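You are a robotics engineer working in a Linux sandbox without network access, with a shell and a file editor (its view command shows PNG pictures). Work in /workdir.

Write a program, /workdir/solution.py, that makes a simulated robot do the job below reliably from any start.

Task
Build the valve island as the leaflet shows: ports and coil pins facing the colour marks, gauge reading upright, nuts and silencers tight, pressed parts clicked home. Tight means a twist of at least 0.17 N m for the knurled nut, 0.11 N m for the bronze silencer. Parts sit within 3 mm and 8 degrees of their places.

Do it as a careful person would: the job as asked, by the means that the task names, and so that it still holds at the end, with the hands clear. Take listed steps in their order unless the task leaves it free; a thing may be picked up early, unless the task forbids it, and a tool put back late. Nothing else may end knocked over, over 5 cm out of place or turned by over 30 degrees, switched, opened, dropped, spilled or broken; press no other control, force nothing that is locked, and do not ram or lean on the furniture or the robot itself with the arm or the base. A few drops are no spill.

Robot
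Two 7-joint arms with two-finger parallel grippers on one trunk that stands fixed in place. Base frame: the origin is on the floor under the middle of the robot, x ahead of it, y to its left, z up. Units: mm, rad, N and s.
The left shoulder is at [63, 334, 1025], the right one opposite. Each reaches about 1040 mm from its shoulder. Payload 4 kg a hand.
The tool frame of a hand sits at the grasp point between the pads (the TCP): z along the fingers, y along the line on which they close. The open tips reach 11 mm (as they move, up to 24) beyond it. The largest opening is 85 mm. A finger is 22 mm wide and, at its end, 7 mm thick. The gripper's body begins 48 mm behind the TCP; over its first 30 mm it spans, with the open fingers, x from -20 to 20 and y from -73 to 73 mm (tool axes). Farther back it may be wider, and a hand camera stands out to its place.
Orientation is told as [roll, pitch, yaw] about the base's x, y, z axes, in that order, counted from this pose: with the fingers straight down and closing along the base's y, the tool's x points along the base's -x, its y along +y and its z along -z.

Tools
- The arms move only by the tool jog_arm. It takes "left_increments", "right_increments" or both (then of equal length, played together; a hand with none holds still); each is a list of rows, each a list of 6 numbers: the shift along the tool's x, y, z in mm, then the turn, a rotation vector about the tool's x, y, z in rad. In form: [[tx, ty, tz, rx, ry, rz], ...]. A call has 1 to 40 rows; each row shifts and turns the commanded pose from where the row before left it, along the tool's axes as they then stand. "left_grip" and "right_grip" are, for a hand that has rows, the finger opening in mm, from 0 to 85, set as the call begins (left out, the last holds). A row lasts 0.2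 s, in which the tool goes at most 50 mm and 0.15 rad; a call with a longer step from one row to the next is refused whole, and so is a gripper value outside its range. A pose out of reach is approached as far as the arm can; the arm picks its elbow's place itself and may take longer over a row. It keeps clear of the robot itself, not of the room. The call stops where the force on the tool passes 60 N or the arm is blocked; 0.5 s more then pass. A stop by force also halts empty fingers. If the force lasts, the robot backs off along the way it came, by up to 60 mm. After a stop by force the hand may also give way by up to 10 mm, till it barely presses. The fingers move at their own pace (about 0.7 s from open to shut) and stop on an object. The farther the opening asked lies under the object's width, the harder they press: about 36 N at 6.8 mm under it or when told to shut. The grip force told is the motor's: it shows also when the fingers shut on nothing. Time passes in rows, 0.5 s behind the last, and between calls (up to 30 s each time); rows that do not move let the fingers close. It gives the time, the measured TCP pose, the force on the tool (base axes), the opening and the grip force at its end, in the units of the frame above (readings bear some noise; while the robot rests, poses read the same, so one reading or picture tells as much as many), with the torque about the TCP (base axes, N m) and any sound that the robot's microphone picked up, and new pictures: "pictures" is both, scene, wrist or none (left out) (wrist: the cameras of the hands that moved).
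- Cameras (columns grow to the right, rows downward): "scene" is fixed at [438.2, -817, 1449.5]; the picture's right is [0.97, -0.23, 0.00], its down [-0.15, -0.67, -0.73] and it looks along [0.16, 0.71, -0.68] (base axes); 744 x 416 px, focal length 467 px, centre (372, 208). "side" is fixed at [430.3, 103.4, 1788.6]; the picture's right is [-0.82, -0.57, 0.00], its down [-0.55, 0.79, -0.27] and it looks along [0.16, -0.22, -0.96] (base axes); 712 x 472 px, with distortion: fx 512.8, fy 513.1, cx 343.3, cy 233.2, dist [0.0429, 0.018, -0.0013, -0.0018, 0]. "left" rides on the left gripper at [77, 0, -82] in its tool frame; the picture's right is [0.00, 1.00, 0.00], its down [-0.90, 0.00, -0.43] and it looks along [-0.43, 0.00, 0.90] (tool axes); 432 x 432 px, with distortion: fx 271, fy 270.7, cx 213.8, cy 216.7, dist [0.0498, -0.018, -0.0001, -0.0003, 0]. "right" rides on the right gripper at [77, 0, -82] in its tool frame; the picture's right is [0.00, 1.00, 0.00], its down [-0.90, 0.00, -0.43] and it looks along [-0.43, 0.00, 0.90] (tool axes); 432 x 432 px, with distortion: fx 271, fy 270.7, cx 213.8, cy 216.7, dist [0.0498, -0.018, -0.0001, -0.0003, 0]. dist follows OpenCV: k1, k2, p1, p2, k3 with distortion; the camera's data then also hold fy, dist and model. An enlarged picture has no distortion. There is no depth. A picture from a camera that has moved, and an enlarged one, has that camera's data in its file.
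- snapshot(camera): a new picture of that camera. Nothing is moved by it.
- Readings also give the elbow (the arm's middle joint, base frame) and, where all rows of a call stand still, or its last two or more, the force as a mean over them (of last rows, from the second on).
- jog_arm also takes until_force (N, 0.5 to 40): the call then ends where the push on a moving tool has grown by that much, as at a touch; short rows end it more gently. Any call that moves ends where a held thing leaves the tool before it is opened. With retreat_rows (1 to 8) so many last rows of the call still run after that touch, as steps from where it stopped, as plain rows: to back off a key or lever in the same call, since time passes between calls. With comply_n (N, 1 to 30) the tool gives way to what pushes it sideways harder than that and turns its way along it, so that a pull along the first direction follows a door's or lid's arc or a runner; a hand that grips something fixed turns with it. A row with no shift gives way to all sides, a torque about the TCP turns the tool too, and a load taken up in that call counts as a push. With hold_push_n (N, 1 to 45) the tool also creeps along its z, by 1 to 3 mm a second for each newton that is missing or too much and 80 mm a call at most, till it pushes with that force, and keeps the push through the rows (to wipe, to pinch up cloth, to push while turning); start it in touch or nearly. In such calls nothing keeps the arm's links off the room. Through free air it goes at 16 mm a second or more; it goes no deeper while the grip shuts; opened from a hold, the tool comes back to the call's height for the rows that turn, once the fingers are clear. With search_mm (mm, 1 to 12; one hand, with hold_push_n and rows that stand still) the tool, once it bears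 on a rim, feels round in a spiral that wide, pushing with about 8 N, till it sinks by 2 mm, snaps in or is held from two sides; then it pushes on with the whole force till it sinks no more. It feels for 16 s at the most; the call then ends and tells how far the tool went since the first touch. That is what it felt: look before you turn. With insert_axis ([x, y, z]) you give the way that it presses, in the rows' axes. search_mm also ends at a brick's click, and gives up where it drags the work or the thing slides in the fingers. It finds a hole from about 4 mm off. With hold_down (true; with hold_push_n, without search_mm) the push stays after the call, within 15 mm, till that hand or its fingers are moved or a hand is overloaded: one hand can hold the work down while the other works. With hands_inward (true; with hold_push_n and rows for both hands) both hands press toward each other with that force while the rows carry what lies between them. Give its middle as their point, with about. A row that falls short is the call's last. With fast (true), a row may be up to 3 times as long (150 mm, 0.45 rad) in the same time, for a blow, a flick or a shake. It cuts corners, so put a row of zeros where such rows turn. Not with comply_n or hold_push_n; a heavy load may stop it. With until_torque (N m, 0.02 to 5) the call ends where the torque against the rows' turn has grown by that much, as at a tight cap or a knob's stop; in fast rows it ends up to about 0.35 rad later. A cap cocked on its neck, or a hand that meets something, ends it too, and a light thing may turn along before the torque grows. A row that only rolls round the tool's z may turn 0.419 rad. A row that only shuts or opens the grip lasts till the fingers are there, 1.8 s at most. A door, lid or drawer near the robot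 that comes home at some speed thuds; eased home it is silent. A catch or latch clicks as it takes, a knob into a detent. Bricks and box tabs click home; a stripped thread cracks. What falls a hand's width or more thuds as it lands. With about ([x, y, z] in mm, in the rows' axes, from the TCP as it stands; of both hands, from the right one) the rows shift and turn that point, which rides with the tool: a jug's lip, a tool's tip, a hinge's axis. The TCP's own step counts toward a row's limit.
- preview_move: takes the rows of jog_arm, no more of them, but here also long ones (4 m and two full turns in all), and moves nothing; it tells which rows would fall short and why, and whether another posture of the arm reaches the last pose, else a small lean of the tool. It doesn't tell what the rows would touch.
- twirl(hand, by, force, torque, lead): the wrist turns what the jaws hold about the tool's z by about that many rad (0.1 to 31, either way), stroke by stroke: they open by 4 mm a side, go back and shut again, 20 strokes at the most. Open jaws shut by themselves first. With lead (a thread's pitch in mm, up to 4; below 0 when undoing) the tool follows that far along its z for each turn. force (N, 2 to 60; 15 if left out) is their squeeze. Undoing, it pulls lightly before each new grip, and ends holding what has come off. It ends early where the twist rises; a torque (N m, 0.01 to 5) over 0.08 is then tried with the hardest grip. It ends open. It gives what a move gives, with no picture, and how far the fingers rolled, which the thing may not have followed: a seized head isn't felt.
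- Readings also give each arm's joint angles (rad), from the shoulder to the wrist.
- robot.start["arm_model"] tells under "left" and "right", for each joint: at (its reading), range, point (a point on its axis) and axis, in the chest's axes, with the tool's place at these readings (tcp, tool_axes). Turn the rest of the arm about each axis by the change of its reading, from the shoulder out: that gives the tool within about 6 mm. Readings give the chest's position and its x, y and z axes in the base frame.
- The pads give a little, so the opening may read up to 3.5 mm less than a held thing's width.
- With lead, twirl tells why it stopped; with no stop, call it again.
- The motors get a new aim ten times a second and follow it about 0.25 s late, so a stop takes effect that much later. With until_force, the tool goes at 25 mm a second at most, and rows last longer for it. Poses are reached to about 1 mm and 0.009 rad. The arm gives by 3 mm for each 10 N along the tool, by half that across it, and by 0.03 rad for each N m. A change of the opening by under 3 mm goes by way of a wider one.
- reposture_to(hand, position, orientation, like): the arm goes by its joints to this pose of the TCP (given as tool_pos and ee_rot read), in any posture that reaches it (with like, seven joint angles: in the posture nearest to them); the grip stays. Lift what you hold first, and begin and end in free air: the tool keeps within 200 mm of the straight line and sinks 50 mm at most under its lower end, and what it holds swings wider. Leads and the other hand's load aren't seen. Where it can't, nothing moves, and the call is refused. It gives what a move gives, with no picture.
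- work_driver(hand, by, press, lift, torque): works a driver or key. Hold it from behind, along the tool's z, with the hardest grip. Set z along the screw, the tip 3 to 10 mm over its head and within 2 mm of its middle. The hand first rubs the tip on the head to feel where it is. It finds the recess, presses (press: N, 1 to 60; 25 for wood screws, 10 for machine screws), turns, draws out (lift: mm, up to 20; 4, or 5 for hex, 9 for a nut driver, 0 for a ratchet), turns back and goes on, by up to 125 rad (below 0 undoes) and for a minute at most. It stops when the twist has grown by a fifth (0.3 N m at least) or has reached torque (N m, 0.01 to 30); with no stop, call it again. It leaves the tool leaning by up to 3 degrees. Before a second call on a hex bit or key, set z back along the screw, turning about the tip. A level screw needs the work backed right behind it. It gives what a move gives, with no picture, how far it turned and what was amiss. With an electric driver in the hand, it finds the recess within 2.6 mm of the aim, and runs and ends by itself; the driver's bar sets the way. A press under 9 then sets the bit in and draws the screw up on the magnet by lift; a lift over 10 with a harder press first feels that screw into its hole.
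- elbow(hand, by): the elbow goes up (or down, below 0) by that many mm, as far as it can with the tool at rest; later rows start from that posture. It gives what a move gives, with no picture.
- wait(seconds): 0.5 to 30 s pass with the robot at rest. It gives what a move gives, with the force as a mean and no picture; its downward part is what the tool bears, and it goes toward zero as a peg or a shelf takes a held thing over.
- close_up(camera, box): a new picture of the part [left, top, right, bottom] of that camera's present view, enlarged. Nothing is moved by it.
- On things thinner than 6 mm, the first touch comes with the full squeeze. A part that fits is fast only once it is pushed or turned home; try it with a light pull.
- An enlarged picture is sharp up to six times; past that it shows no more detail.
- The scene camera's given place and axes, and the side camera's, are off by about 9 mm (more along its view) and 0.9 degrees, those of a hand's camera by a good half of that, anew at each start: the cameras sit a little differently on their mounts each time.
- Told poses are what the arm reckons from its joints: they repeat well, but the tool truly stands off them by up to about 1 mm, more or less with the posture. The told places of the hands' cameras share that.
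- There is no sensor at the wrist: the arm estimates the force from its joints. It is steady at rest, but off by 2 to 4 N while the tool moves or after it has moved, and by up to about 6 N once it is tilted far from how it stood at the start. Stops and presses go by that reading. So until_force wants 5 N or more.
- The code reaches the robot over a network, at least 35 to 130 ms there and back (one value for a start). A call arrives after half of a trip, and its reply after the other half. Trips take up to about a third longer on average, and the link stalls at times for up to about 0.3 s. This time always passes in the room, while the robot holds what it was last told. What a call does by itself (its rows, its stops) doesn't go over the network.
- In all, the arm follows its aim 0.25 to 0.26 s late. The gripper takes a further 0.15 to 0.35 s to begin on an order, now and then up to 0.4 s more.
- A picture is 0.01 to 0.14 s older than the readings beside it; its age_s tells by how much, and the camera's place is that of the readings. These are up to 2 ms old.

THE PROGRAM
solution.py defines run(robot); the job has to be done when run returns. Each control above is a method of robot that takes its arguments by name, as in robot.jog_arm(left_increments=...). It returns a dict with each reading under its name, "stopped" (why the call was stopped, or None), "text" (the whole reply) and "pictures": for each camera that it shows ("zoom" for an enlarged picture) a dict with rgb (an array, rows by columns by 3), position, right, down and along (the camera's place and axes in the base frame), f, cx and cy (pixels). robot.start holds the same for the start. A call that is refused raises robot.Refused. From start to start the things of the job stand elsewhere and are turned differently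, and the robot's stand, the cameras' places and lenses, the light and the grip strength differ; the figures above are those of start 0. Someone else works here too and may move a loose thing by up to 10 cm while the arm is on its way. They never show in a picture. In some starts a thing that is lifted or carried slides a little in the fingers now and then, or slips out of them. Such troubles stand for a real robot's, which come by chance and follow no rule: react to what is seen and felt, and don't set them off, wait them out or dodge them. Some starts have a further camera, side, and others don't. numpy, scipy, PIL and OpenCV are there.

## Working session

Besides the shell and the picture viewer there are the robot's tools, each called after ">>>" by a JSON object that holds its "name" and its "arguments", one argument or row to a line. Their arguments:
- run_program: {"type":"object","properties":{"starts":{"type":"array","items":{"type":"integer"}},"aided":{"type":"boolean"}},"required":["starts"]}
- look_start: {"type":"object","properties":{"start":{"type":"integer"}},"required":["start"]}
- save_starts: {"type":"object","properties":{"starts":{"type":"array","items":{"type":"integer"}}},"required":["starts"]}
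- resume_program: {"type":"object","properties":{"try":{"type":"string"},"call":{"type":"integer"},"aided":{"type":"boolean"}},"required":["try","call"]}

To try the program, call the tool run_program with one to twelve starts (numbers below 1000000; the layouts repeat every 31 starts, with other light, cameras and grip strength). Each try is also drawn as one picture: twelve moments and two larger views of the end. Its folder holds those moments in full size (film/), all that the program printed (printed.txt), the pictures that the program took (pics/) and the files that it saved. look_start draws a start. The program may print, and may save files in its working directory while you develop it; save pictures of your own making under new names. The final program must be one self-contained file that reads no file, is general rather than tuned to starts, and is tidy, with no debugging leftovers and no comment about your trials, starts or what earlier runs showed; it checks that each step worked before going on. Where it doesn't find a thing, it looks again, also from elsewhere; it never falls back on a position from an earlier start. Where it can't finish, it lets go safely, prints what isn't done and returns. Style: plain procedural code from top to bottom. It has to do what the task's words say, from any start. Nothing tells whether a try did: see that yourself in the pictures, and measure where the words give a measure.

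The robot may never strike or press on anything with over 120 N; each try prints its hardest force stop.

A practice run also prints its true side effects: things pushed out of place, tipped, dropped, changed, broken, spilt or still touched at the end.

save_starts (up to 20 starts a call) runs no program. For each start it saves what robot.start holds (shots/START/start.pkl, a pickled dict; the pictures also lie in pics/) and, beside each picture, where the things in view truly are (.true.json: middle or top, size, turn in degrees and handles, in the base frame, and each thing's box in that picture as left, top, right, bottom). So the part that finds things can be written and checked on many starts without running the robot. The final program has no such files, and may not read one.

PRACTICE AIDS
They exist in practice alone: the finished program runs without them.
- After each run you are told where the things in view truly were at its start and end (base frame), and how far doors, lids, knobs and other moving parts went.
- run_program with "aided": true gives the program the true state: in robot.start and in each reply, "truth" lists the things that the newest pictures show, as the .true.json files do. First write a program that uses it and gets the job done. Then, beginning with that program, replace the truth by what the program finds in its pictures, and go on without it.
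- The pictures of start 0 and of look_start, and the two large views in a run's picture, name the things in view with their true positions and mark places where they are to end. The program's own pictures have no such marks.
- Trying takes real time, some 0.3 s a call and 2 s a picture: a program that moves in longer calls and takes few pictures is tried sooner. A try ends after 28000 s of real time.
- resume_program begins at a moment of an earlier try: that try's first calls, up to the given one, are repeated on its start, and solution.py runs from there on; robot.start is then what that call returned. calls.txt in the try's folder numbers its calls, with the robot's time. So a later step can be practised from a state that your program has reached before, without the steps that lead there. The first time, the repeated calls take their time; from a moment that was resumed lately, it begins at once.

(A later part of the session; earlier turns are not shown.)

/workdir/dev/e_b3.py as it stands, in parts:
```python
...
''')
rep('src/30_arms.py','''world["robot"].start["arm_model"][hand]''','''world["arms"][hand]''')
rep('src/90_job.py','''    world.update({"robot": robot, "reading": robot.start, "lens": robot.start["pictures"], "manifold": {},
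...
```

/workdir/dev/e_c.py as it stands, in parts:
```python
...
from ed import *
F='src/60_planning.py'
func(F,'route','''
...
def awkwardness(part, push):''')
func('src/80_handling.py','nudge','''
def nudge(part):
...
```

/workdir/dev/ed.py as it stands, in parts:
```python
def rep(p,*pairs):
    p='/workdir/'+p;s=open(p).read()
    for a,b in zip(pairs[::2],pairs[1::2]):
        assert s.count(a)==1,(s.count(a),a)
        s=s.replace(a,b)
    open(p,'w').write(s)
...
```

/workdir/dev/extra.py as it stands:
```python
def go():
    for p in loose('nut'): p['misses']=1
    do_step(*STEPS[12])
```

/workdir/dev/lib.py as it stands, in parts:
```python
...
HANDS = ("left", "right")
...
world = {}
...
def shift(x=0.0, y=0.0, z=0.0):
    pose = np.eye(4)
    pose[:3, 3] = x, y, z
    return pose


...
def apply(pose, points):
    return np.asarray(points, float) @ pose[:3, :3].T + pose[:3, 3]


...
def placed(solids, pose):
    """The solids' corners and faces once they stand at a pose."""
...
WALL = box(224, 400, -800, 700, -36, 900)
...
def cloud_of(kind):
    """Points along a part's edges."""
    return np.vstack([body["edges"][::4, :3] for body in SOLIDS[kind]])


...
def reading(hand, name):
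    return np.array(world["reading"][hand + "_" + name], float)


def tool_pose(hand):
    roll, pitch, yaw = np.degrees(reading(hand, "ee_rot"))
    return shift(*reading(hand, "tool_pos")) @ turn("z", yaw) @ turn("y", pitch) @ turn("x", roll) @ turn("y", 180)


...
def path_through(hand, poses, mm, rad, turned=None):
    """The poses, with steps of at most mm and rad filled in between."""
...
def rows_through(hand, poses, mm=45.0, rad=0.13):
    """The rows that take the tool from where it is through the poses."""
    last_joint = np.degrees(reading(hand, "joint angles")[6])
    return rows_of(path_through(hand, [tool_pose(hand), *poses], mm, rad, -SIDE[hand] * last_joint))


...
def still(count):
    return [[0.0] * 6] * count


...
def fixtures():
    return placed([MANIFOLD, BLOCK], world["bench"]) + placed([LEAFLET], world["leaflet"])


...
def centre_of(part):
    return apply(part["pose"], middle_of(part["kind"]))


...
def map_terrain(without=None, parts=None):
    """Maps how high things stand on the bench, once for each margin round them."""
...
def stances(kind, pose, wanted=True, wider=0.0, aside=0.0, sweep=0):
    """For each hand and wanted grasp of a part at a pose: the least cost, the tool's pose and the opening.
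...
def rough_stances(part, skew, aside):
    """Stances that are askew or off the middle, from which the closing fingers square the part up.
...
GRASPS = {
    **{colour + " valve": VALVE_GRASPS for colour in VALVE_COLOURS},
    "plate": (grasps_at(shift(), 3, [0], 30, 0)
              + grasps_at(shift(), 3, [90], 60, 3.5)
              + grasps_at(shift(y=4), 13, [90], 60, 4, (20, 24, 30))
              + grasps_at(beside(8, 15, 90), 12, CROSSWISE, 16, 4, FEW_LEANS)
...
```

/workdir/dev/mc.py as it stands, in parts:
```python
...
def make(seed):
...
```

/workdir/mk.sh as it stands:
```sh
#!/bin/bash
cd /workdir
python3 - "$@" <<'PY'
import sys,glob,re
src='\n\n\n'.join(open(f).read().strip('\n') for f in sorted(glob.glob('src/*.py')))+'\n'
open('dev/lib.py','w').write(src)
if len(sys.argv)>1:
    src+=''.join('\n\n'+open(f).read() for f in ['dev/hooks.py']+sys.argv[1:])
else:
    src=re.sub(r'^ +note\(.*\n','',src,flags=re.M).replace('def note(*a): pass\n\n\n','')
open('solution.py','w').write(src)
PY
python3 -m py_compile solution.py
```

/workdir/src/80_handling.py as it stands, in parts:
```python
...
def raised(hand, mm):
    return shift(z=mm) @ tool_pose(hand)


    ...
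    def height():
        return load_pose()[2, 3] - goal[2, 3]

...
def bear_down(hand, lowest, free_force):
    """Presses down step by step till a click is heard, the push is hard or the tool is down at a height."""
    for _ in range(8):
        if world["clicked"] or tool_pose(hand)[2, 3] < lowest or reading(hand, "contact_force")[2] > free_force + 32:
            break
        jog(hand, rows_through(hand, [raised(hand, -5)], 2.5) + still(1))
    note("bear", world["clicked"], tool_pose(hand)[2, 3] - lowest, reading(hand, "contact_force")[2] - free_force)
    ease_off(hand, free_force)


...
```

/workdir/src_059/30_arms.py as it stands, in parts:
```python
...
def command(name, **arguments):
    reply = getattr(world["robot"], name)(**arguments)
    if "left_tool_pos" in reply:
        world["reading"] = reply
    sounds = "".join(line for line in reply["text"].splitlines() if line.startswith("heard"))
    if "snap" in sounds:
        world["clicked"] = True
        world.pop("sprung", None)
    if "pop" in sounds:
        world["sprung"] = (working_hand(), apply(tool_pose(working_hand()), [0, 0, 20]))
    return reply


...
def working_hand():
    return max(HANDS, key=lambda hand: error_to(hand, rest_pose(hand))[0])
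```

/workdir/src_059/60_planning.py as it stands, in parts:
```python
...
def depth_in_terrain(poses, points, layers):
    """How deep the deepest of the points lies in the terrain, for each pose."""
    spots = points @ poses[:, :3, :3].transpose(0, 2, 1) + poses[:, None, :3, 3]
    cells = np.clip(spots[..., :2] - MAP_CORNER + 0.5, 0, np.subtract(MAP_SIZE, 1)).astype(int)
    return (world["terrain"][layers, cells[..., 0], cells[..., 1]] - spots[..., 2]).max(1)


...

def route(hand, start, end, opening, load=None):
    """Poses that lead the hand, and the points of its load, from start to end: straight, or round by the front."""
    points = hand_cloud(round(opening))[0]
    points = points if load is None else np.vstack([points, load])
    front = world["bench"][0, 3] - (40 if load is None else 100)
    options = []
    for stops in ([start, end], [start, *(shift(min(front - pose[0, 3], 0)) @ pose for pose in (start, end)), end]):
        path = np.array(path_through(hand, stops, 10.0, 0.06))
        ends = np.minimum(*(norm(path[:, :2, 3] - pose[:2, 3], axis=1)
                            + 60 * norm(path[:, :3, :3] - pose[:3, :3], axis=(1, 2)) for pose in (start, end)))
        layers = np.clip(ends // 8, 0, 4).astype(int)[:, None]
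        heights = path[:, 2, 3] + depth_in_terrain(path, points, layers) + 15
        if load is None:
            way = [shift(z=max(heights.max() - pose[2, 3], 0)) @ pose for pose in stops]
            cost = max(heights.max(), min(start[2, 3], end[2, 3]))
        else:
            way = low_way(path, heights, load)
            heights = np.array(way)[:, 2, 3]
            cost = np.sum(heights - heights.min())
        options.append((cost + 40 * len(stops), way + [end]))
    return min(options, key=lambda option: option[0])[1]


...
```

```bash
cd /workdir && python3 dev/cp.py 059_start646 0 700 150 | awk '{printf "%s | ", $0; if (NR%3==0) print ""}'; cat runs/059_start646/printed.txt; ls runs/059_start646/film
```

```text
6 22.0 [629. -28. 998.] -20/25 1.0 | 8 24.4 [ 630. -119.  868.] -20/27 1.0 | 10 27.1 [649.  -4. 846.] -65/30 1.0 | 
12 29.4 [615. -46. 931.] -35/35 1.0 | 14 31.6 [592. -23. 865.] -20/50 1.0 | 16 34.7 [616. -54. 847.] 25/40 1.0 | 
18 36.9 [630.  33. 868.] -5/27 1.0 | 20 38.9 [663.   4. 942.] -0/25 1.0 | 22 41.0 [423.   3. 942.] -0/26 1.0 | 
24 43.3 [421. 274. 943.] 0/25 1.0 | 26 45.3 [663. 274. 943.] 0/25 1.0 | 29 50.2 [634. -39. 867.] 20/27 1.0 | 
31 53.0 [ 651. -153.  846.] 65/30 1.0 | 33 55.4 [ 617. -111.  930.] 35/35 1.0 | 35 57.8 [ 594. -132.  863.] 20/50 1.0 | 
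37 61.1 [ 618. -104.  847.] -25/40 1.0 | 39 63.4 [ 631. -190.  868.] 5/27 1.0 | 41 65.7 [ 663. -236.  941.] -0/25 1.0 | 
43 67.7 [ 423. -237.  942.] 0/26 1.0 | 45 69.8 [ 422. -506.  942.] -0/25 1.0 | 47 71.9 [ 663. -505.  941.] -0/25 1.0 | 
52 110.4 [664. 209. 849.] -101/30 1.0 | 53 111.5 [664. 209. 849.] -101/30 2.3 | 56 117.0 [662. 173. 851.] -145/10 2.8 | 
60 129.2 [641.  33. 833.] -0/10 1.5 | 68 138.7 [627.  33. 864.] 0/30 2.6 | 71 142.0 [773. 183. 847.] -18/30 1.0 | 
72 144.8 [773. 183. 847.] -18/30 2.3 | 75 148.0 [808. 179. 848.] -19/30 2.9 | 79 159.8 [668.   3. 864.] -75/30 1.5 | 
86 168.6 [657.  16. 864.] -75/30 2.6 | 90 179.4 [576.   8. 848.] 130/30 1.0 | 91 180.6 [576.   8. 848.] 130/30 2.3 | 
94 184.7 [556.  34. 851.] 145/20 2.8 | 98 198.1 [640. -76. 829.] -0/20 1.5 | 105 206.1 [627. -77. 863.] -0/30 2.6 | 
109 212.6 [538. 282. 849.] -26/30 1.0 | 110 212.9 [538. 282. 849.] -26/30 2.3 | 113 218.5 [580. 262. 849.] -25/-20 2.6 | 
117 233.2 [ 679. -129.  831.] 180/-20 1.5 | 126 246.9 [668. -90. 864.] -90/30 2.6 | 130 255.0 [ 796. -485.  837.] -52/30 1.0 | 
131 255.7 [ 796. -485.  838.] -52/30 2.2 | 134 258.2 [ 818. -513.  794.] -52/30 2.2 | 137 261.7 [ 782. -509.  839.] -12/30 1.0 | 
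138 263.4 [ 782. -509.  838.] -12/30 2.3 | 141 265.5 [ 823. -425.  838.] -7/30 1.0 | 142 266.5 [ 823. -425.  837.] -7/30 2.3 | 
145 272.9 [ 854. -426.  792.] -19/40 2.2 | 152 295.4 [524.  14. 791.] 48/40 1.7 | 161 320.5 [503.  -8. 839.] 48/30 1.0 | 
162 321.2 [503.  -8. 839.] 48/30 2.3 | 165 324.2 [519.   8. 796.] 48/20 2.2 | 169 332.5 [ 638. -184.  829.] -0/20 1.5 | 
176 340.4 [ 627. -185.  853.] -0/30 2.6 | 181 350.9 [463.  21. 844.] -116/30 1.0 | 182 352.2 [463.  21. 844.] -116/30 2.3 | 
185 355.2 [446. -13. 811.] -116/20 2.4 | 189 364.9 [649.  32. 897.] -0/20 1.5 | 197 376.6 [634.  32. 889.] -0/30 2.6 | 
200 379.8 [433. 115. 851.] -9/20 1.0 | 201 380.5 [433. 115. 851.] -9/20 2.3 | 204 383.2 [455. 113. 810.] -10/19 2.4 | 
208 390.9 [650. -21. 896.] -0/21 1.5 | 215 401.3 [633. -22. 889.] 0/30 2.6 | 220 410.9 [ 421. -316.  844.] 68/30 1.0 | 
221 411.2 [ 421. -316.  845.] 68/30 2.2 | 224 415.4 [ 437. -277.  810.] 69/-20 2.1 | 228 425.0 [691. -76. 896.] 180/-20 1.5 | 
236 439.1 [ 674. -116.  888.] 90/30 2.6 | 240 450.4 [537. 166. 850.] -172/20 1.0 | 241 451.3 [537. 166. 851.] -172/20 2.3 | 
244 454.9 [515. 163. 811.] -172/20 2.4 | 248 467.3 [ 650. -130.  896.] -0/20 1.5 | 259 481.9 [ 634. -129.  889.] 0/30 2.6 | 
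262 503.5 [527. -28. 838.] -70/30 1.0 | 263 503.8 [528. -28. 838.] -70/30 2.3 | 266 510.3 [540. -63. 795.] -70/20 2.2 | 
270 517.3 [652.  41. 894.] -20/21 1.5 | 316 591.7 [636.  38. 914.] -8/30 2.6 | 320 609.8 [ 576. -593.  838.] 10/30 1.0 | 
321 609.9 [ 576. -593.  838.] 10/30 2.2 | 324 616.1 [ 612. -587.  795.] 10/20 2.2 | 328 627.9 [665. -43. 890.] 60/20 1.5 | 
359 681.1 [635. -24. 913.] 2/30 2.6 | 362 695.5 [ 537. -256.  839.] 70/30 1.0 | 363 696.1 [ 537. -256.  839.] 70/30 2.3 | 
366 702.1 [ 551. -220.  795.] 70/20 2.2 | 370 709.7 [663. -97. 892.] 60/20 1.5 | 415 779.4 [635. -79. 912.] 4/30 2.6 | 
418 786.7 [ 549. -380.  843.] 10/20 1.0 | 419 787.3 [ 549. -380.  843.] 10/20 2.2 | 422 793.7 [ 571. -377.  796.] 20/10 2.2 | 
426 802.3 [ 658. -145.  892.] 40/10 1.5 | 474 879.4 [ 635. -133.  913.] 4/30 2.6 | 477 885.8 [ 452. -411.  864.] 40/20 1.0 | 
478 886.9 [ 452. -411.  865.] 40/20 2.2 | 481 891.8 [ 468. -396.  824.] 40/10 2.3 | 485 899.7 [ 678. -254.  837.] 50/10 1.5 | 
514 946.2 [ 661. -262.  867.] 36/30 2.6 | 517 950.8 [ 753. -434.  858.] -10/30 1.0 | 518 951.5 [ 753. -434.  858.] -10/30 2.2 | 
521 955.9 [ 789. -442.  822.] -10/20 2.3 | 525 964.2 [ 629. -259.  838.] 60/20 1.5 | 556 1014.5 [ 608. -261.  867.] 34/30 2.6 | 
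559 1018.1 [ 470. -195.  866.] 6/20 1.0 | 560 1018.6 [ 470. -194.  866.] 7/20 2.3 | 563 1022.1 [ 491. -191.  821.] 7/10 2.2 | 
567 1030.2 [ 688. -316.  841.] 75/10 1.5 | 578 1042.3 [ 682. -336.  864.] 74/30 2.6 | 581 1048.5 [ 487. -375.  864.] 40/30 1.0 | 
582 1048.9 [ 486. -375.  864.] 40/30 2.3 | 585 1054.7 [ 518. -350.  833.] 40/10 2.3 | 589 1061.7 [ 620. -311.  845.] 40/10 1.5 | 
603 1078.0 [ 606. -322.  868.] 40/30 2.6 | 608 1085.6 [626.   5. 896.] 0/30 1.6 | 611 1088.4 [ 626. -102.  896.] -0/30 1.6 | 
615 1095.5 [ 626. -246.  895.] -0/30 1.6 | The valve island is built.
00_0s.png
01_41s.png
02_68s.png
03_145s.png
04_189s.png
05_265s.png
06_334s.png
07_467s.png
08_586s.png
09_809s.png
10_948s.png
11_1098s.png
```

```bash
cd /workdir && python3 dev/cp.py 059_start646 113 169 300 >/dev/null; sed -n 127,162p runs/059_start646/calls.txt | tr '\n' ';'
```

```text
127 251.7 s jog_arm;128 252.0 s preview_move;129 255.0 s jog_arm;130 255.0 s close_up;131 255.7 s close_up;132 257.0 s preview_move;133 258.2 s jog_arm;134 258.2 s close_up;135 258.9 s preview_move;136 261.6 s jog_arm;137 261.7 s close_up;138 263.4 s close_up;139 263.9 s preview_move;140 265.4 s jog_arm;141 265.5 s close_up;142 266.5 s close_up;143 271.0 s preview_move;144 272.8 s jog_arm;145 272.9 s close_up;146 274.9 s jog_arm;147 277.5 s jog_arm;148 281.5 s jog_arm;149 284.5 s jog_arm;150 287.5 s jog_arm;151 295.3 s jog_arm;152 295.4 s close_up;153 297.6 s jog_arm;154 300.2 s jog_arm;155 301.3 s jog_arm;156 302.5 s jog_arm;157 307.5 s jog_arm;158 316.9 s reposture_to;159 317.4 s preview_move;160 320.5 s jog_arm;161 320.5 s close_up;162 321.2 s close_up;
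```

View /workdir/pics/m.png

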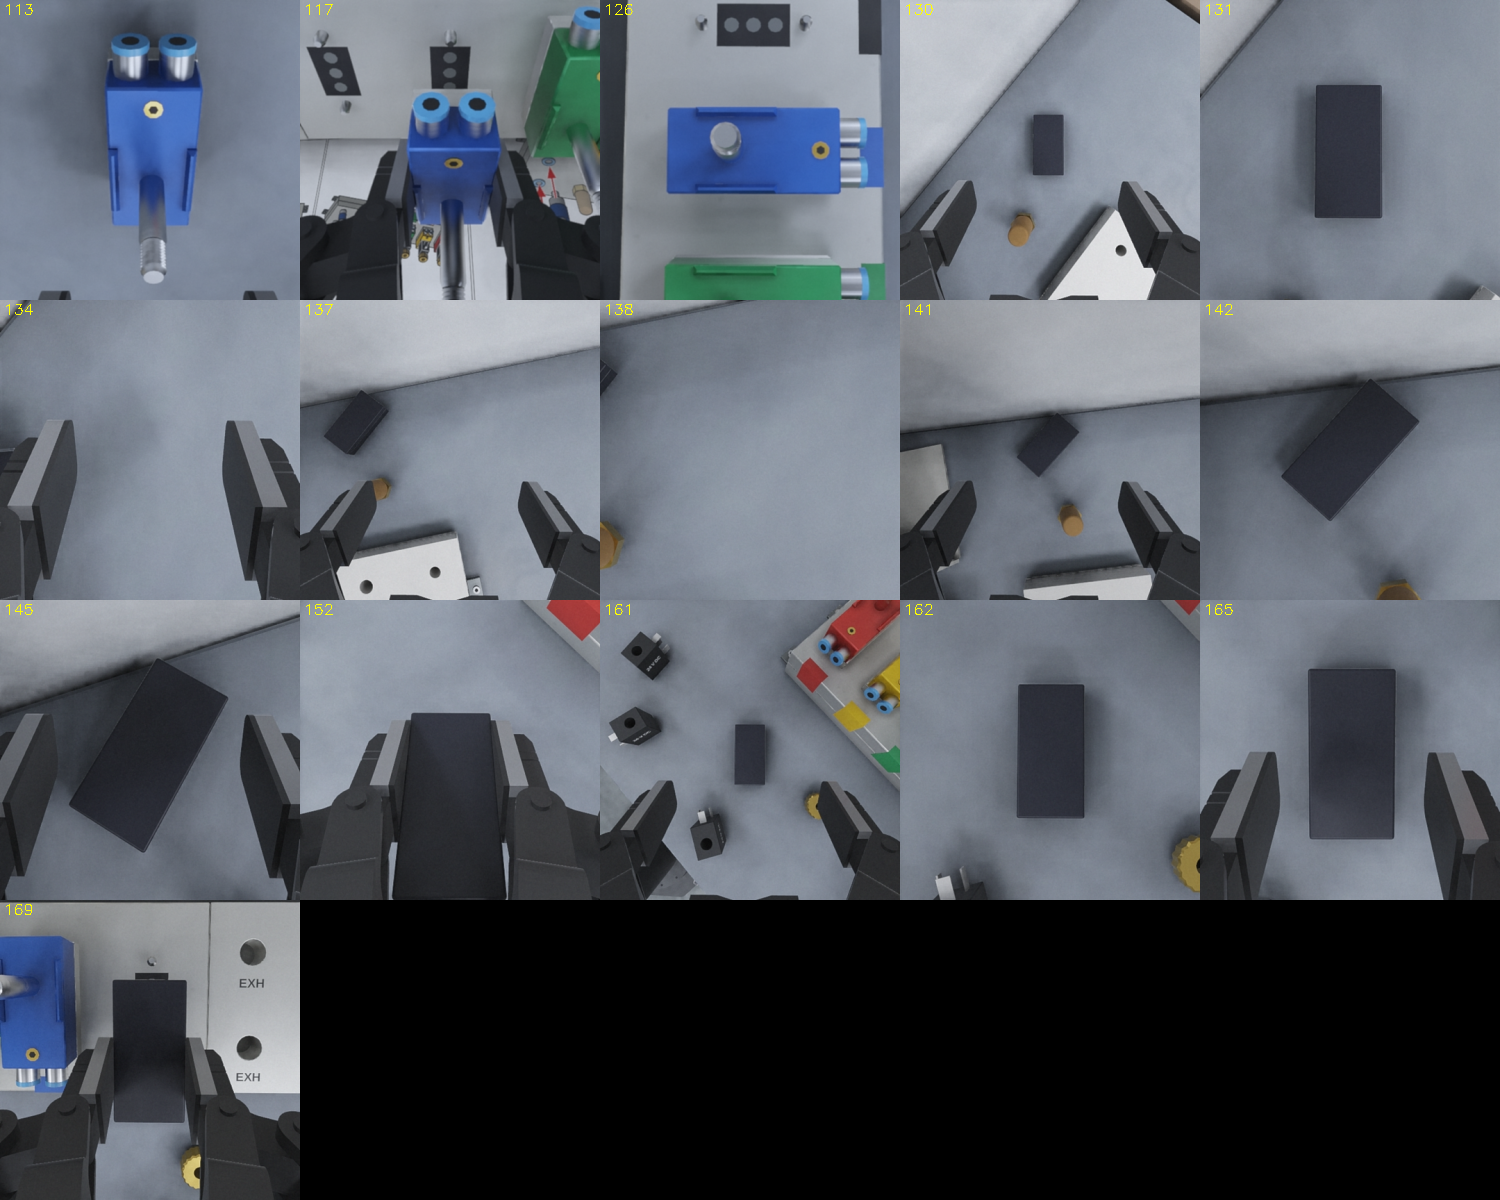

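```bash
cd /workdir && cat > solution.py <<'E'
def run(robot):
    print("\n".join(l for l in robot.start["text"].splitlines() if not l.startswith(("left","chest"))))
E
python3 - <<'E'
import sys;sys.path.insert(0,'dev')
from ed import *
rep('src/80_handling.py',
'''    """Presses down step by step till a click is heard, the push is hard or the tool is down at a height."""
    for _ in range(8):
        if world["clicked"] or tool_pose(hand)[2, 3] < lowest or reading(hand, "contact_force")[2] > free_force + 32:
            break
        jog(hand, rows_through(hand, [raised(hand, -5)], 2.5) + still(1))
''','''    """Presses down step by step till a click has been heard, the push is hard or the tool is down at a height."""
    for _ in range(8):
        jog(hand, rows_through(hand, [raised(hand, -5)], 2.5) + still(1))
        if world["clicked"] or tool_pose(hand)[2, 3] < lowest or reading(hand, "contact_force")[2] > free_force + 32:
            break
''')
E
grep -h -o "'heard[^']*'" runs/0*/log.txt | sort | uniq -c
```

```text
      6 'heard: pop'
    838 'heard: snap'
      4 'heard: thud'
      5 'heard: thud, thud'
      1 'heard: thud, thud, thud'
```

```bash
cd /workdir && python3 - <<'E'
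import sys;sys.path.insert(0,'dev')
from ed import *
rep('src/30_arms.py',
'''    sounds = "".join(line for line in reply["text"].splitlines() if line.startswith("heard"))
    if "snap" in sounds:
        world["clicked"] = True
        world.pop("sprung", None)
    if "pop" in sounds:
        world["sprung"] = (working_hand(), apply(tool_pose(working_hand()), [0, 0, 20]))
''','''    for sound in ",".join(line for line in reply["text"].splitlines() if line.startswith("heard")).split(","):
        if "snap" in sound:
            world["clicked"] = True
            world.pop("sprung", None)
        elif "pop" in sound:
            world["clicked"] = False
            world["sprung"] = (working_hand(), apply(tool_pose(working_hand()), [0, 0, 20]))
''')
E
```

```text
(no output)
```

>>> {"name": "resume_program", "arguments": {
  "try": "059_start646",
  "call": 148
}}

```text
start 646: the program ran to its end; ended at 282 s after 0 calls; force stops 0; side effects: vm blank is still touched; picture: runs/062_start646/film.png
truly, at the start (base frame, mm): solenoid coil middle [518.0, 163.0, 755.0], turned 98.0 degrees; solenoid coil middle [447.0, -12.0, 755.0], turned 154.0 degrees; solenoid coil middle [455.0, 113.0, 755.0], turned -100.0 degrees; solenoid coil middle [439.0, -274.0, 755.0], turned 159.0 degrees; red valve middle [661.0, 171.0, 775.0], turned 124.0 degrees; knurled nut middle [574.0, -376.0, 747.0], turned -48.0 degrees; yellow valve middle [809.0, 167.0, 775.0], turned -34.0 degrees; knurled nut middle [543.0, -67.0, 747.0], turned 42.0 degrees; green valve middle [554.0, 37.0, 775.0], turned 55.0 degrees; knurled nut middle [553.0, -216.0, 747.0], turned -155.0 degrees; blue valve middle [579.0, 263.0, 775.0], turned 64.0 degrees; knurled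 nut middle [617.0, -587.0, 747.0], turned -81.0 degrees; blanking plate middle [823.0, -518.0, 748.0], turned 38.0 degrees; bronze silencer middle [794.0, -442.0, 762.0], turned -178.0 degrees; bronze silencer middle [471.0, -394.0, 762.0], turned 5.0 degrees; air coupling middle [520.0, -348.0, 766.0], turned -155.0 degrees
truly, at the end (base frame, mm): solenoid coil middle [518.0, 163.0, 755.0], turned 98.0 degrees; solenoid coil middle [447.0, -12.0, 755.0], turned 154.0 degrees; solenoid coil middle [455.0, 113.0, 755.0], turned -100.0 degrees; solenoid coil middle [439.0, -274.0, 755.0], turned 159.0 degrees; red valve middle [664.0, 32.0, 811.0], turned -90.0 degrees; knurled nut middle [574.0, -376.0, 747.0], turned -48.0 degrees; yellow valve middle [664.0, -22.0, 811.0], turned -90.0 degrees; knurled nut middle [543.0, -67.0, 747.0], turned 42.0 degrees; green valve middle [664.0, -76.0, 811.0], turned -90.0 degrees; knurled nut middle [553.0, -216.0, 747.0], turned -155.0 degrees; blue valve middle [664.0, -130.0, 811.0], turned -90.0 degrees; knurled nut middle [617.0, -587.0, 747.0], turned -81.0 degrees; blanking plate middle [865.0, -433.0, 1186.0], turned 71.0 degrees; bronze silencer middle [794.0, -442.0, 762.0], turned -178.0 degrees; bronze silencer middle [471.0, -394.0, 762.0], turned 5.0 degrees; air coupling middle [520.0, -348.0, 766.0], turned -155.0 degrees
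clock: 281.5
right_tool_pos: [853.4, -428.2, 1204.2]
right_ee_rot: [0.007, 0.7, 2.819]
right_contact_force: [0.4, -1.5, -3.2]
right_moment: [-0.08, -0.07, 0.28]
right_width: 29.9
right_finger_force: 33.9
right_joint angles: [-0.056, 0.977, -0.869, 0.019, 1.049, 1.477, -0.237]
right_elbow: [404.9, -356.9, 1263.9]
right hand out of reach, approached as far as the arm can: row 15 (row 15: joint 4 at its end (1 is at the shoulder); short by 11.0 mm and 0.0 rad)
right joints allow a turn about the tool's z of: [2.793, -3.316]
```

```bash
cd /workdir && grep -E "out of reach|fell short|short by" runs/0[3-5]*/log.txt | grep -v preview | cut -c1-170 | head -20; grep -E "carry/move|travel/move" runs/05[048]*/log.txt | grep -E "': (40|3[0-9])[,}]" | cut -c1-130 | head -40; cat dev/hooks.py | head -80; cat dev/mkr.py
```

```text
runs/050_start200/log.txt:  #58 lead_in/carry/move {'left': 31} t 124.8 [733.5, 33.6, 835.9] -180/-11 F [-0.7, 0.5, -3.2] M 0.02 w
runs/050_start200/log.txt:  #575 put_down/carry/move {'right': 33} t 1058.5 [555.5, -202.9, 822.0] 90/-40 F [0.0, -1.6, -2.0] M -0
runs/050_start201/log.txt:  #85 lead_in/carry/move {'left': 40} t 184.3 [577.4, 167.7, 913.6] -50/-13 F [1.5, 1.4, -2.0] M 0.15 w 
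runs/050_start201/log.txt:  #104 lead_in/carry/move {'left': 35} t 223.2 [589.2, 73.8, 832.9] -0/21 F [2.5, 0.7, -2.1] M 0.01 w 29
runs/050_start201/log.txt:  #126 lead_in/carry/move {'left': 33} t 258.5 [631.2, 19.8, 832.0] 180/-20 F [3.5, 1.7, -3.0] M 0.03 w 
runs/050_start201/log.txt:  #205 lead_in/carry/move {'right': 31} t 395.0 [598.6, 74.7, 896.0] 0/20 F [1.3, -2.9, -2.1] M 0.09 w 2
runs/050_start215/log.txt:  #111 lead_in/carry/move {'left': 33} t 240.1 [729.2, 123.4, 832.7] -180/-20 F [-1.0, 1.7, -1.7] M 0.02
runs/050_start215/log.txt:  #122 look_at/travel/move {'left': 34, 'left_grip': 85.0} t 261.8 [721.2, 264.7, 848.1] 80/30 F [-1.4, 
runs/050_start215/log.txt:  #130 lead_in/carry/move {'left': 36} t 281.2 [726.3, 93.1, 864.3] -90/20 F [0.8, -0.2, -0.4] M 0.3 w 8
runs/050_start220/log.txt:  #61 lead_in/carry/move {'left': 34} t 142.9 [683.0, 181.8, 833.1] -180/-10 F [-1.1, 0.8, -0.5] M -0.15
runs/050_start221/log.txt:  #76 lead_in/carry/move {'left': 32} t 151.0 [731.4, 79.9, 832.3] -180/-20 F [1.4, -1.8, -1.8] M 0.3 w 
runs/050_start221/log.txt:  #96 lead_in/carry/move {'left': 36} t 190.2 [732.3, 26.7, 831.5] -180/-20 F [0.1, -3.0, -1.0] M 0.19 w
runs/050_start221/log.txt:  #167 look_at/travel/move {'left': 31, 'left_grip': 85.0} t 308.3 [527.8, 276.0, 849.6] -170/20 F [1.4,
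runs/050_start221/log.txt:  #175 lead_in/carry/move {'left': 34} t 323.8 [701.6, 80.3, 895.9] 0/20 F [-0.2, -0.4, -0.2] M 0.22 w 2
runs/050_start221/log.txt:  #213 put_down/carry/move {'left': 40} t 394.0 [565.4, 4.0, 791.7] -120/40 F [1.3, -1.3, -2.3] M 0.21 w
runs/050_start221/log.txt:  #241 lead_in/carry/move {'right': 31} t 443.5 [699.6, -29.8, 896.2] 0/20 F [2.0, -1.0, -0.7] M 0.02 w 
runs/050_start223/log.txt:  #96 lead_in/carry/move {'left': 40} t 183.2 [724.9, 54.7, 859.9] -90/40 F [0.4, 1.4, 1.3] M 0.07 w 8.7
runs/050_start223/log.txt:  #537 lead_in/carry/move {'right': 36} t 981.9 [725.2, -179.9, 839.7] -45/20 F [1.2, -0.3, -0.6] M 0.02
runs/050_start225/log.txt:  #58 lead_in/carry/move {'left': 30} t 134.0 [694.1, 82.2, 832.7] 0/10 F [-0.2, -2.3, -0.2] M -0.03 w 3
runs/050_start225/log.txt:  #307 lead_in/carry/move {'right': 30} t 611.7 [710.4, -49.2, 893.8] 60/31 F [-0.7, -0.4, -1.2] M -0.14
runs/050_start225/log.txt:  #387 lead_in/carry/move {'right': 30} t 764.4 [728.5, -212.3, 835.5] 60/30 F [-2.7, 1.7, 1.5] M -0.36 
runs/050_start227/log.txt:  #54 pick_up/travel/move {'left': 31, 'left_grip': 44.0} t 117.6 [582.5, 230.0, 851.3] -174/10 F [-0.7,
runs/050_start227/log.txt:  #58 lead_in/carry/move {'left': 32} t 130.9 [643.6, 82.0, 832.7] -0/10 F [-2.0, -1.8, 0.0] M -0.01 w 3
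runs/050_start227/log.txt:  #392 lead_in/carry/move {'right': 31} t 778.7 [668.2, -55.3, 891.0] 80/40 F [-1.1, 0.2, -1.0] M -0.05 
runs/050_start228/log.txt:  #97 put_down/carry/move {'left': 32} t 209.3 [530.3, -190.6, 792.6] -90/40 F [-0.4, 0.8, -1.7] M 0.19 
runs/050_start228/log.txt:  #286 lead_in/carry/move {'right': 33} t 572.0 [666.4, 57.4, 891.4] 70/30 F [-0.8, -0.1, 0.6] M -0.12 w
runs/050_start230/log.txt:  #96 put_down/carry/move {'left': 33} t 236.3 [541.3, -158.4, 794.9] -90/30 F [0.9, 0.3, -1.2] M 0.07 w
runs/050_start230/log.txt:  #172 lead_in/carry/move {'right': 30} t 382.4 [716.4, -162.0, 826.4] 90/40 F [-0.6, -0.3, 1.0] M -0.12
runs/050_start230/log.txt:  #592 lead_in/carry/move {'right': 34} t 1144.9 [743.7, -264.5, 840.7] 90/20 F [-1.4, -0.3, 0.1] M -0.1
runs/054_start248/log.txt:  #135 lead_in/carry/move {'left': 32} t 237.6 [784.7, 214.1, 813.1] -38/40 F [-1.1, 0.2, 0.1] M -0.08 w
runs/054_start248/log.txt:  #149 lead_in/carry/move {'left': 32} t 257.1 [770.6, 214.7, 812.8] -39/40 F [-1.5, 1.1, 0.0] M -0.16 w
runs/054_start248/log.txt:  #163 lead_in/carry/move {'left': 32} t 280.4 [664.0, -42.2, 826.4] -6/39 F [-1.5, -1.1, 1.9] M -0.07 w
runs/054_start248/log.txt:  #241 lead_in/carry/move {'right': 34} t 413.3 [748.5, 27.8, 895.8] 0/30 F [0.8, 2.2, -1.7] M -0.11 w 2
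runs/054_start248/log.txt:  #264 lead_in/carry/move {'right': 33} t 451.5 [791.2, -27.4, 895.8] 180/-20 F [-1.2, 1.9, -1.6] M -0.1
runs/054_start251/log.txt:  #58 lead_in/carry/move {'left': 34} t 131.1 [683.7, 181.4, 832.1] 180/-10 F [0.5, -0.6, -0.5] M 0.11 w
runs/054_start251/log.txt:  #77 lead_in/carry/move {'left': 40} t 167.2 [624.6, 104.6, 858.9] 60/30 F [-0.9, -0.7, -1.3] M 0.07 w 
runs/054_start251/log.txt:  #100 lead_in/carry/move {'left': 40} t 223.4 [567.8, 89.5, 833.5] -171/-18 F [0.2, 0.1, -2.0] M 0.01 w
runs/054_start251/log.txt:  #179 lead_in/carry/move {'left': 33} t 361.9 [651.1, 128.0, 898.0] -0/10 F [0.3, 0.1, -1.1] M 0.07 w 2
runs/054_start252/log.txt:  #58 lead_in/carry/move {'left': 32} t 121.2 [731.6, 131.3, 834.4] 180/-10 F [0.0, 0.1, -1.4] M 0.06 w 
runs/054_start252/log.txt:  #78 lead_in/carry/move {'left': 37} t 169.8 [729.1, 77.5, 833.3] 180/-20 F [0.6, -0.6, -1.2] M 0.14 w 
import pickle, time, sys, traceback, os
LOG=[];_f=open('log.txt','w');SNAP={}
def log(*a):
    print(*a,file=_f);_f.flush()
np.set_printoptions(suppress=True,precision=2,linewidth=200)
_command=command;_N=[0];TRUTH=[None];_T0=time.time();EV=[]
def command(name,**k):
    t=time.time();_N[0]+=1;r=_command(name,**k)
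    if r.get('truth'): TRUTH[0]=r['truth']
    h=k.get('hand') or ('left' if 'left_increments' in k else 'right')
    ex=[l[:160] for l in r['text'].split('\n') if not l.startswith(('left_','right_','chest','clock')) and 'joints allow' not in l]
    op={a.replace('_increments',''):(len(b) if 'incr' in a else np.round(b,1).tolist()) for a,b in k.items() if a not in('camera','box','hand')}
    fr=[f.name for f in traceback.extract_stack()[-7:-1] if f.name not in ('jog','run','<module>','do_step','main','photograph','g')][-3:]
    if 'left_tool_pos' in r:
        log(f'  #{_N[0]}','/'.join(fr),op,'t',r['clock'],r[h+'_tool_pos'],hl(tool_pose(h)),'F',r[h+'_contact_force'],'M',r[h+'_moment'][2],'w',r[h+'_width'],r[h+'_finger_force'],'q',np.round(r[h+'_joint angles'],1),'el',round(r[h+'_elbow'][2]),'STOP' if r['stopped'] else '',ex or '')
        if r['stopped'] and 'until_force' not in k and 'search_mm' not in k: EV.append(f"#{_N[0]} {r['stopped'][:50]}")
    else: log(f'  #{_N[0]}','/'.join(fr),name,f'pic{len(LOG)}' if name=='close_up' else ex[:2])
    return r
def hl(T): h=heading_of(T);return f"{h:.0f}/{np.degrees(np.arcsin((turn('z',-h)@T)[0,2])):.0f}"
def note(*a):
    if a[0]=='leg':
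        l,p=a[2:];a=('LEG',a[1],l['hand'],f"c{l['cost']:.1f} w{l['grasp']['width']:.0f} o{l['opening']:.0f}/{l['release']:.0f} {hl(l['from'])}>{hl(l['to'])}",'' if l['last'] else 'STAGE',p['pose'][:3,3],f"tilt{tilt_of(p['pose']):.0f} score{p['score']:.2f}")
        NL[0]+=1
    log('>>',*[round(float(x),2) if isinstance(x,float) else x for x in a])
NL=[0]
_photo=photograph
def state(): return pickle.dumps({k:v for k,v in world.items() if k not in('robot','lens','reading','terrain','fixed heights')})
def photograph(hand,point=None,radius=0.0):
    p=_photo(hand,point,radius)
    q=dict(p,hand=hand,call=_N[0],tag=traceback.extract_stack()[-2].name,truth=TRUTH[0],opening=float(reading(hand,'width')),state=state());q.pop('tones');q.pop('fingers');q['rgb']=cv2.imencode('.png',q['rgb'])[1]
    LOG.append(q);return p
def dump():
    pickle.dump(LOG,open('log.pkl','wb'));pickle.dump(SNAP,open('snap.pkl','wb'))
    open('world.pkl','wb').write(state())
_do_step=do_step
def do_step(kind,place):
    i=STEPS.index((kind,place));SNAP[i]=(_N[0],state(),{h:{k:(np.zeros((432,1)) if k=='rgb' else world['lens'][h][k]) for k in('rgb','f','cx','cy')} for h in HANDS})
    log(f'== STEP {i} {kind} call {_N[0]} t {world["reading"]["clock"]} real {time.time()-_T0:.0f} parts {len(world["parts"])}')
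    if i==STOP_AT[0]: raise RuntimeError('dev stop')
    n=NL[0];_do_step(kind,place)
    if NL[0]-n>1: EV.append(f'{i}{kind}x{NL[0]-n}')
STOP_AT=[99]
def _traced(f):
    def g(*a):
        try: return f(*a)
        except RuntimeError: raise
        except Exception: traceback.print_exc(file=sys.stdout);raise
    return g
get_bearings,bring_forward,do_step,inspect,press_back=map(_traced,(get_bearings,bring_forward,do_step,inspect,press_back))
_run=run
def run(robot):
    try: _run(robot)
    finally: dump();print(f't {world["reading"]["clock"]:.0f} real {time.time()-_T0:.0f} cpu {time.process_time():.0f}',EV)
"""mkr.py run step extra.py: resume with the world of a dev run's step; extra.py may define first() to run before the steps"""
import sys,pickle,base64,zlib,subprocess
run,step=sys.argv[1],int(sys.argv[2])
call,st,lens=pickle.load(open(f'/workdir/runs/{run}/snap.pkl','rb'))[step]
arms=pickle.load(open('/workdir/shots/0/start.pkl','rb'))['arm_model']
blob=base64.b64encode(zlib.compress(pickle.dumps((st,lens,arms)))).decode()
open('/workdir/dev/res.py','w').write(f'''import base64,zlib
_st,_lens,_arms=pickle.loads(zlib.decompress(base64.b64decode("{blob}")))
def first(): pass
def get_bearings():
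    world.update(pickle.loads(_st));world['lens']=_lens;_N[0]={call}
    for q in world['parts']: q.setdefault('propped',False)
    map_terrain();first()
def bring_forward(): pass
_ds2=do_step
def do_step(kind,place):
    if STEPS.index((kind,place))>={step}: _ds2(kind,place)
_run2=run
def run(robot):
    robot.start.setdefault('pictures',{{}});robot.start.setdefault('arm_model',_arms);_run2(robot)
''')
subprocess.run(['/workdir/mk.sh','dev/res.py']+sys.argv[3:]);print('call',call)
```

```bash
cd /workdir && python3 - <<'E'
import sys;sys.path.insert(0,'dev')
from ed import *
rep('src/60_planning.py',
'''def route(hand, start, end, opening, load=None):''','''def backed_off(pose, points):
    """The pose, or the nearest in front of it from which the points need not rise over the wall or the leaflet."""
    poses = np.array([shift(-back, side * back) @ pose for back in range(0, 31, 3) for side in (0, -1, 1)])
    return poses[np.argmax(depth_in_terrain(poses, points, 0) < 100)]


def route(hand, start, end, opening, load=None):''',
'''    options = []
    for stops in ([start, end], [start, *(shift(min(front - pose[0, 3], 0)) @ pose for pose in (start, end)), end]):
        path = np.array(path_through(hand, stops, 10.0, 0.06))
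        ends = np.minimum(*(norm(path[:, :2, 3] - pose[:2, 3], axis=1)
                            + 60 * norm(path[:, :3, :3] - pose[:3, :3], axis=(1, 2)) for pose in (start, end)))
''','''    first, last = backed_off(start, points), backed_off(end, points)
    options = []
    for stops in ([first, last], [first, *(shift(min(front - pose[0, 3], 0)) @ pose for pose in (first, last)), last]):
        path = np.array(path_through(hand, stops, 10.0, 0.06))
        ends = np.minimum(*(norm(path[:, :2, 3] - pose[:2, 3], axis=1)
                            + 60 * norm(path[:, :3, :3] - pose[:3, :3], axis=(1, 2)) for pose in (first, last)))
''')
E
./mk.sh dev/none.py; cat dev/mc.py
```

```text
"""mc.py n: where can a fallen part be gripped? green direct, yellow rough, blue after a nudge, red not"""
import sys;sys.path.insert(0,'/workdir/dev')
from cp import *
from multiprocessing import Pool
RUNS=['050_start201','050_start220','050_start221','050_start229']
KINDS=['green valve','plate','coil','nut','silencer','coupling','gauge']
def make(seed):
    r=np.random.default_rng(seed);run=RUNS[seed%4];snap(run,0);kind=r.choice(KINDS,p=[.25,.07,.2,.2,.12,.08,.08])
    last=max(i for i,(k,_) in enumerate(STEPS) if k==kind)
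    world['parts']=[dict(kind=k,pose=world['bench']@shift(*pl),fitted=True,place=pl) for k,pl in STEPS[:last]]
    rests=[a for a in attitudes(kind,True)+attitudes(kind,False) if not 5<tilt_of(a)<80]
    if kind in('nut','gauge'): rests+=[np.eye(4)]*15*(kind=='nut')+[turn('y',180)]*15
    if kind=='gauge': rests+=[turn('z',h)@turn('y',55) for h in range(0,360,12)]
    map_terrain();fx=fixtures()+placed([WALL],world['bench'])
    while True:
        xy=[world['bench'][0,3]+r.uniform(-90,215),world['bench'][1,3]+r.uniform(-520,380)]
        pose=settled(kind,shift(*xy)@rests[r.integers(len(rests))]@shift(*-middle_of(kind)),BENCH_HEIGHT)
        pts=apply(pose,cloud_of(kind));l=apply(inv(world['leaflet']),np.r_[xy,750])
        if l[0]>0 and abs(l[1])<200: continue
        if all((pts@b['normals'].T-b['offsets']).max(1).min()>0 for b in fx) and top_under(np.r_[xy,750])==740: break
    part=dict(kind=kind,pose=pose,level=740.,fitted=False,propped=False);world['parts'].append(part)
    return part
def grade(part):
    map_terrain(part);kind=part['kind']
    if np.isfinite(stances(kind,part['pose'])['cost'].min()): return 0
    if any(np.isfinite(rough_stances(part,s,a)['cost'].min()) for s,a in [(s,0) for s in(-15,15,-30,30)]+[(s,a) for s in(0,-22,22,-36,36) for a in(0,-10,10)]): return 1
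    return 3
def job(seed):
    part=make(seed);c=centre_of(part);g=grade(part);up=part['pose'][2,:3]
    if g==3 and NUDGE:
        for _ in range(2):
            t=time.time();N=plan_nudges(part);print(seed,part['kind'],round(time.time()-t),[(n['drags'],round(n['cost']),n['push'][:2,3].round()) for n in N[:1]],file=open('/tmp/mc.log','a'))
            if not N: break
            part['pose']=N[0]['push']@part['pose']
            if grade(part)<3: g=2;break
    return seed,part['kind'],c,g,up
NUDGE=len(sys.argv)>2
if __name__=='__main__':
    seeds=range(int(sys.argv[1])) if sys.argv[1].isdigit() else [r[0] for r in pickle.load(open(sys.argv[1],'rb')) if r[3]==3]
    R=Pool(2).map(job,seeds,1);pickle.dump(R,open('/tmp/mc.pkl','wb'));ims=[]
    for i,run in enumerate(RUNS):
        snap(run,0);b=world['bench'][:3,3];im=np.full((340,940,3),235,np.uint8)
        px=lambda p:np.int32(np.c_[400-(np.atleast_2d(p)[:,1]-b[1]),230-(np.atleast_2d(p)[:,0]-b[0])])
        for body in fixtures(): cv2.fillConvexPoly(im,cv2.convexHull(px(body['corners'])),(170,170,170))
        cv2.putText(im,str(b.round()),(400,15),0,.5,(0,0,0))
        for s,k,c,g,up in R:
            if s%4==i: cv2.putText(im,{'green valve':'v','coupling':'k'}.get(k,k[0]),tuple(map(int,px(c)[0]+[-4,4])),0,.5,[(0,160,0),(200,150,0),(0,0,255),(255,0,0)][g],1+(g>1))
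        ims.append(im)
    cv2.imwrite('/workdir/pics/m.png',np.vstack(ims)[...,::-1])
    for k in KINDS: print(k,np.bincount([r[3] for r in R if r[1]==k],minlength=4))
```

```bash
cd /workdir && cat > dev/mr.py <<'E'
"""mr.py n: how high do routes from awkward spots climb?"""
import sys;sys.path.insert(0,'/workdir/dev')
from mc import *
import lib
new=lib.backed_off
def job2(seed):
    part=make(seed);kind=part['kind'];c=centre_of(part)
    if c[0]<world['bench'][0,3]+70: return None
    pts=apply(part['pose'],cloud_of(kind))
    near=min((pts@b['normals'].T-b['offsets']).max(1).min() for b in [fixtures()[2]]+placed([WALL],world['bench']))
    if near>15: return None
    map_terrain(part)
    S=[stances(kind,part['pose'])]
    if S[0]['cost'].min()>5: S+=[rough_stances(part,s,0) for s in(-30,-15,15,30)]
    s=min(S,key=lambda s:s['cost'].min())
    if not np.isfinite(s['cost'].min()): return None
    h,g=np.unravel_index(s['cost'].argmin(),s['cost'].shape);tool=s['tool'][h,g];hand=HANDS[h]
    load=apply(inv(tool)@s['pose'],cloud_of(kind));r=np.random.default_rng(seed)
    tool=shift(*r.normal(0,1,2))@tool
    end=shift(520-tool[0,3],0,25)@tool;out=[]
    for f in (lambda p,q:p,new):
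        lib.backed_off=f
        out.append(np.array(route(hand,tool,end,GRASPS[kind][g]['width'],load))[:,2,3].max()-tool[2,3])
        out.append(np.array(route(hand,shift(z=40)@tool,shift(z=40)@end,s['opening'][h,g]))[:,2,3].max()-tool[2,3])
    return seed,kind,apply(inv(world['bench']),c).round(),np.round(out)
if __name__=='__main__':
    R=[r for r in Pool(2).map(job2,range(int(sys.argv[1])),4) if r]
    print(len(R))
    for r in R:
        if max(r[3])>200: print(r)
E
time python3 dev/mr.py 1200
```

```text
85
(85, np.str_('green valve'), array([178., 194., -21.]), array([298.,  65., 298.,  65.]))
(136, np.str_('green valve'), array([ 129., -272.,   -6.]), array([262.,  65., 211.,  65.]))
(170, np.str_('silencer'), array([202., 253., -25.]), array([948.,  65.,  45.,  65.]))
(179, np.str_('coupling'), array([197., 345., -25.]), array([946.,  65.,  45.,  65.]))
(241, np.str_('green valve'), array([187., 186.,  -6.]), array([243., 248., 243., 248.]))
(330, np.str_('gauge'), array([191., 222., -14.]), array([ 45., 915.,  45.,  65.]))
(332, np.str_('green valve'), array([ 143., -255.,   -6.]), array([234.,  65., 110.,  65.]))
(381, np.str_('silencer'), array([198., 281., -25.]), array([943.,  65.,  45.,  65.]))
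(403, np.str_('green valve'), array([ 196., -271.,   -6.]), array([302.,  65., 302.,  65.]))
(753, np.str_('green valve'), array([181., 167., -17.]), array([313., 258., 313., 258.]))
(977, np.str_('nut'), array([ 212., -364.,  -30.]), array([952., 930.,  45.,  65.]))
(1079, np.str_('gauge'), array([195., 349., -17.]), array([937.,  65.,  45.,  65.]))
real	1m22.482s
user	2m16.877s
sys	0m21.830s
```

```bash
cd /workdir && python3 - <<'E'
import sys;sys.path.insert(0,'dev')
from ed import *
rep('src/60_planning.py','poses[np.argmax(depth_in_terrain(poses, points, 0) < 100)]','poses[np.maximum(depth_in_terrain(poses, points, 4), 100).argmin()]')
E
./mk.sh dev/none.py; sed -i 's/    return seed,kind,apply(inv(world\[.bench.\]),c).round(),np.round(out)/    return seed,kind,apply(inv(world["bench"]),c).round(),np.round(out),(new(tool,np.vstack([hand_cloud(round(GRASPS[kind][g]["width"]))[0],load]))-tool)[:2,3]/; s/if max(r\[3\])>200/if max(r[3])>200 or abs(r[4]).max()>12/' dev/mr.py; time python3 dev/mr.py 1200
```

```text
85
(85, np.str_('green valve'), array([178., 194., -21.]), array([298.,  65.,  45.,  65.]), array([-18.,  18.]))
(136, np.str_('green valve'), array([ 129., -272.,   -6.]), array([262.,  65.,  45.,  65.]), array([-15., -15.]))
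(170, np.str_('silencer'), array([202., 253., -25.]), array([948.,  65.,  45.,  65.]), array([-15.,   0.]))
(179, np.str_('coupling'), array([197., 345., -25.]), array([946.,  65.,  45.,  65.]), array([-18.,   0.]))
(241, np.str_('green valve'), array([187., 186.,  -6.]), array([243., 248., 195., 248.]), array([-12.,   0.]))
(330, np.str_('gauge'), array([191., 222., -14.]), array([ 45., 915.,  45.,  65.]), array([-9.,  0.]))
(332, np.str_('green valve'), array([ 143., -255.,   -6.]), array([234.,  65.,  73.,  65.]), array([-30., -30.]))
(381, np.str_('silencer'), array([198., 281., -25.]), array([943.,  65.,  45.,  65.]), array([-12.,   0.]))
(403, np.str_('green valve'), array([ 196., -271.,   -6.]), array([302.,  65.,  57.,  65.]), array([-9., -9.]))
(753, np.str_('green valve'), array([181., 167., -17.]), array([313., 258., 313.,  65.]), array([0., 0.]))
(977, np.str_('nut'), array([ 212., -364.,  -30.]), array([952., 930.,  45.,  65.]), array([-15.,   0.]))
(1079, np.str_('gauge'), array([195., 349., -17.]), array([937.,  65.,  45.,  65.]), array([-12.,   0.]))
real	1m25.214s
user	2m22.277s
sys	0m21.959s
```

```bash
cd /workdir && ./mk.sh dev/none.py; grep -c backed_off solution.py
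```

```text
2
```

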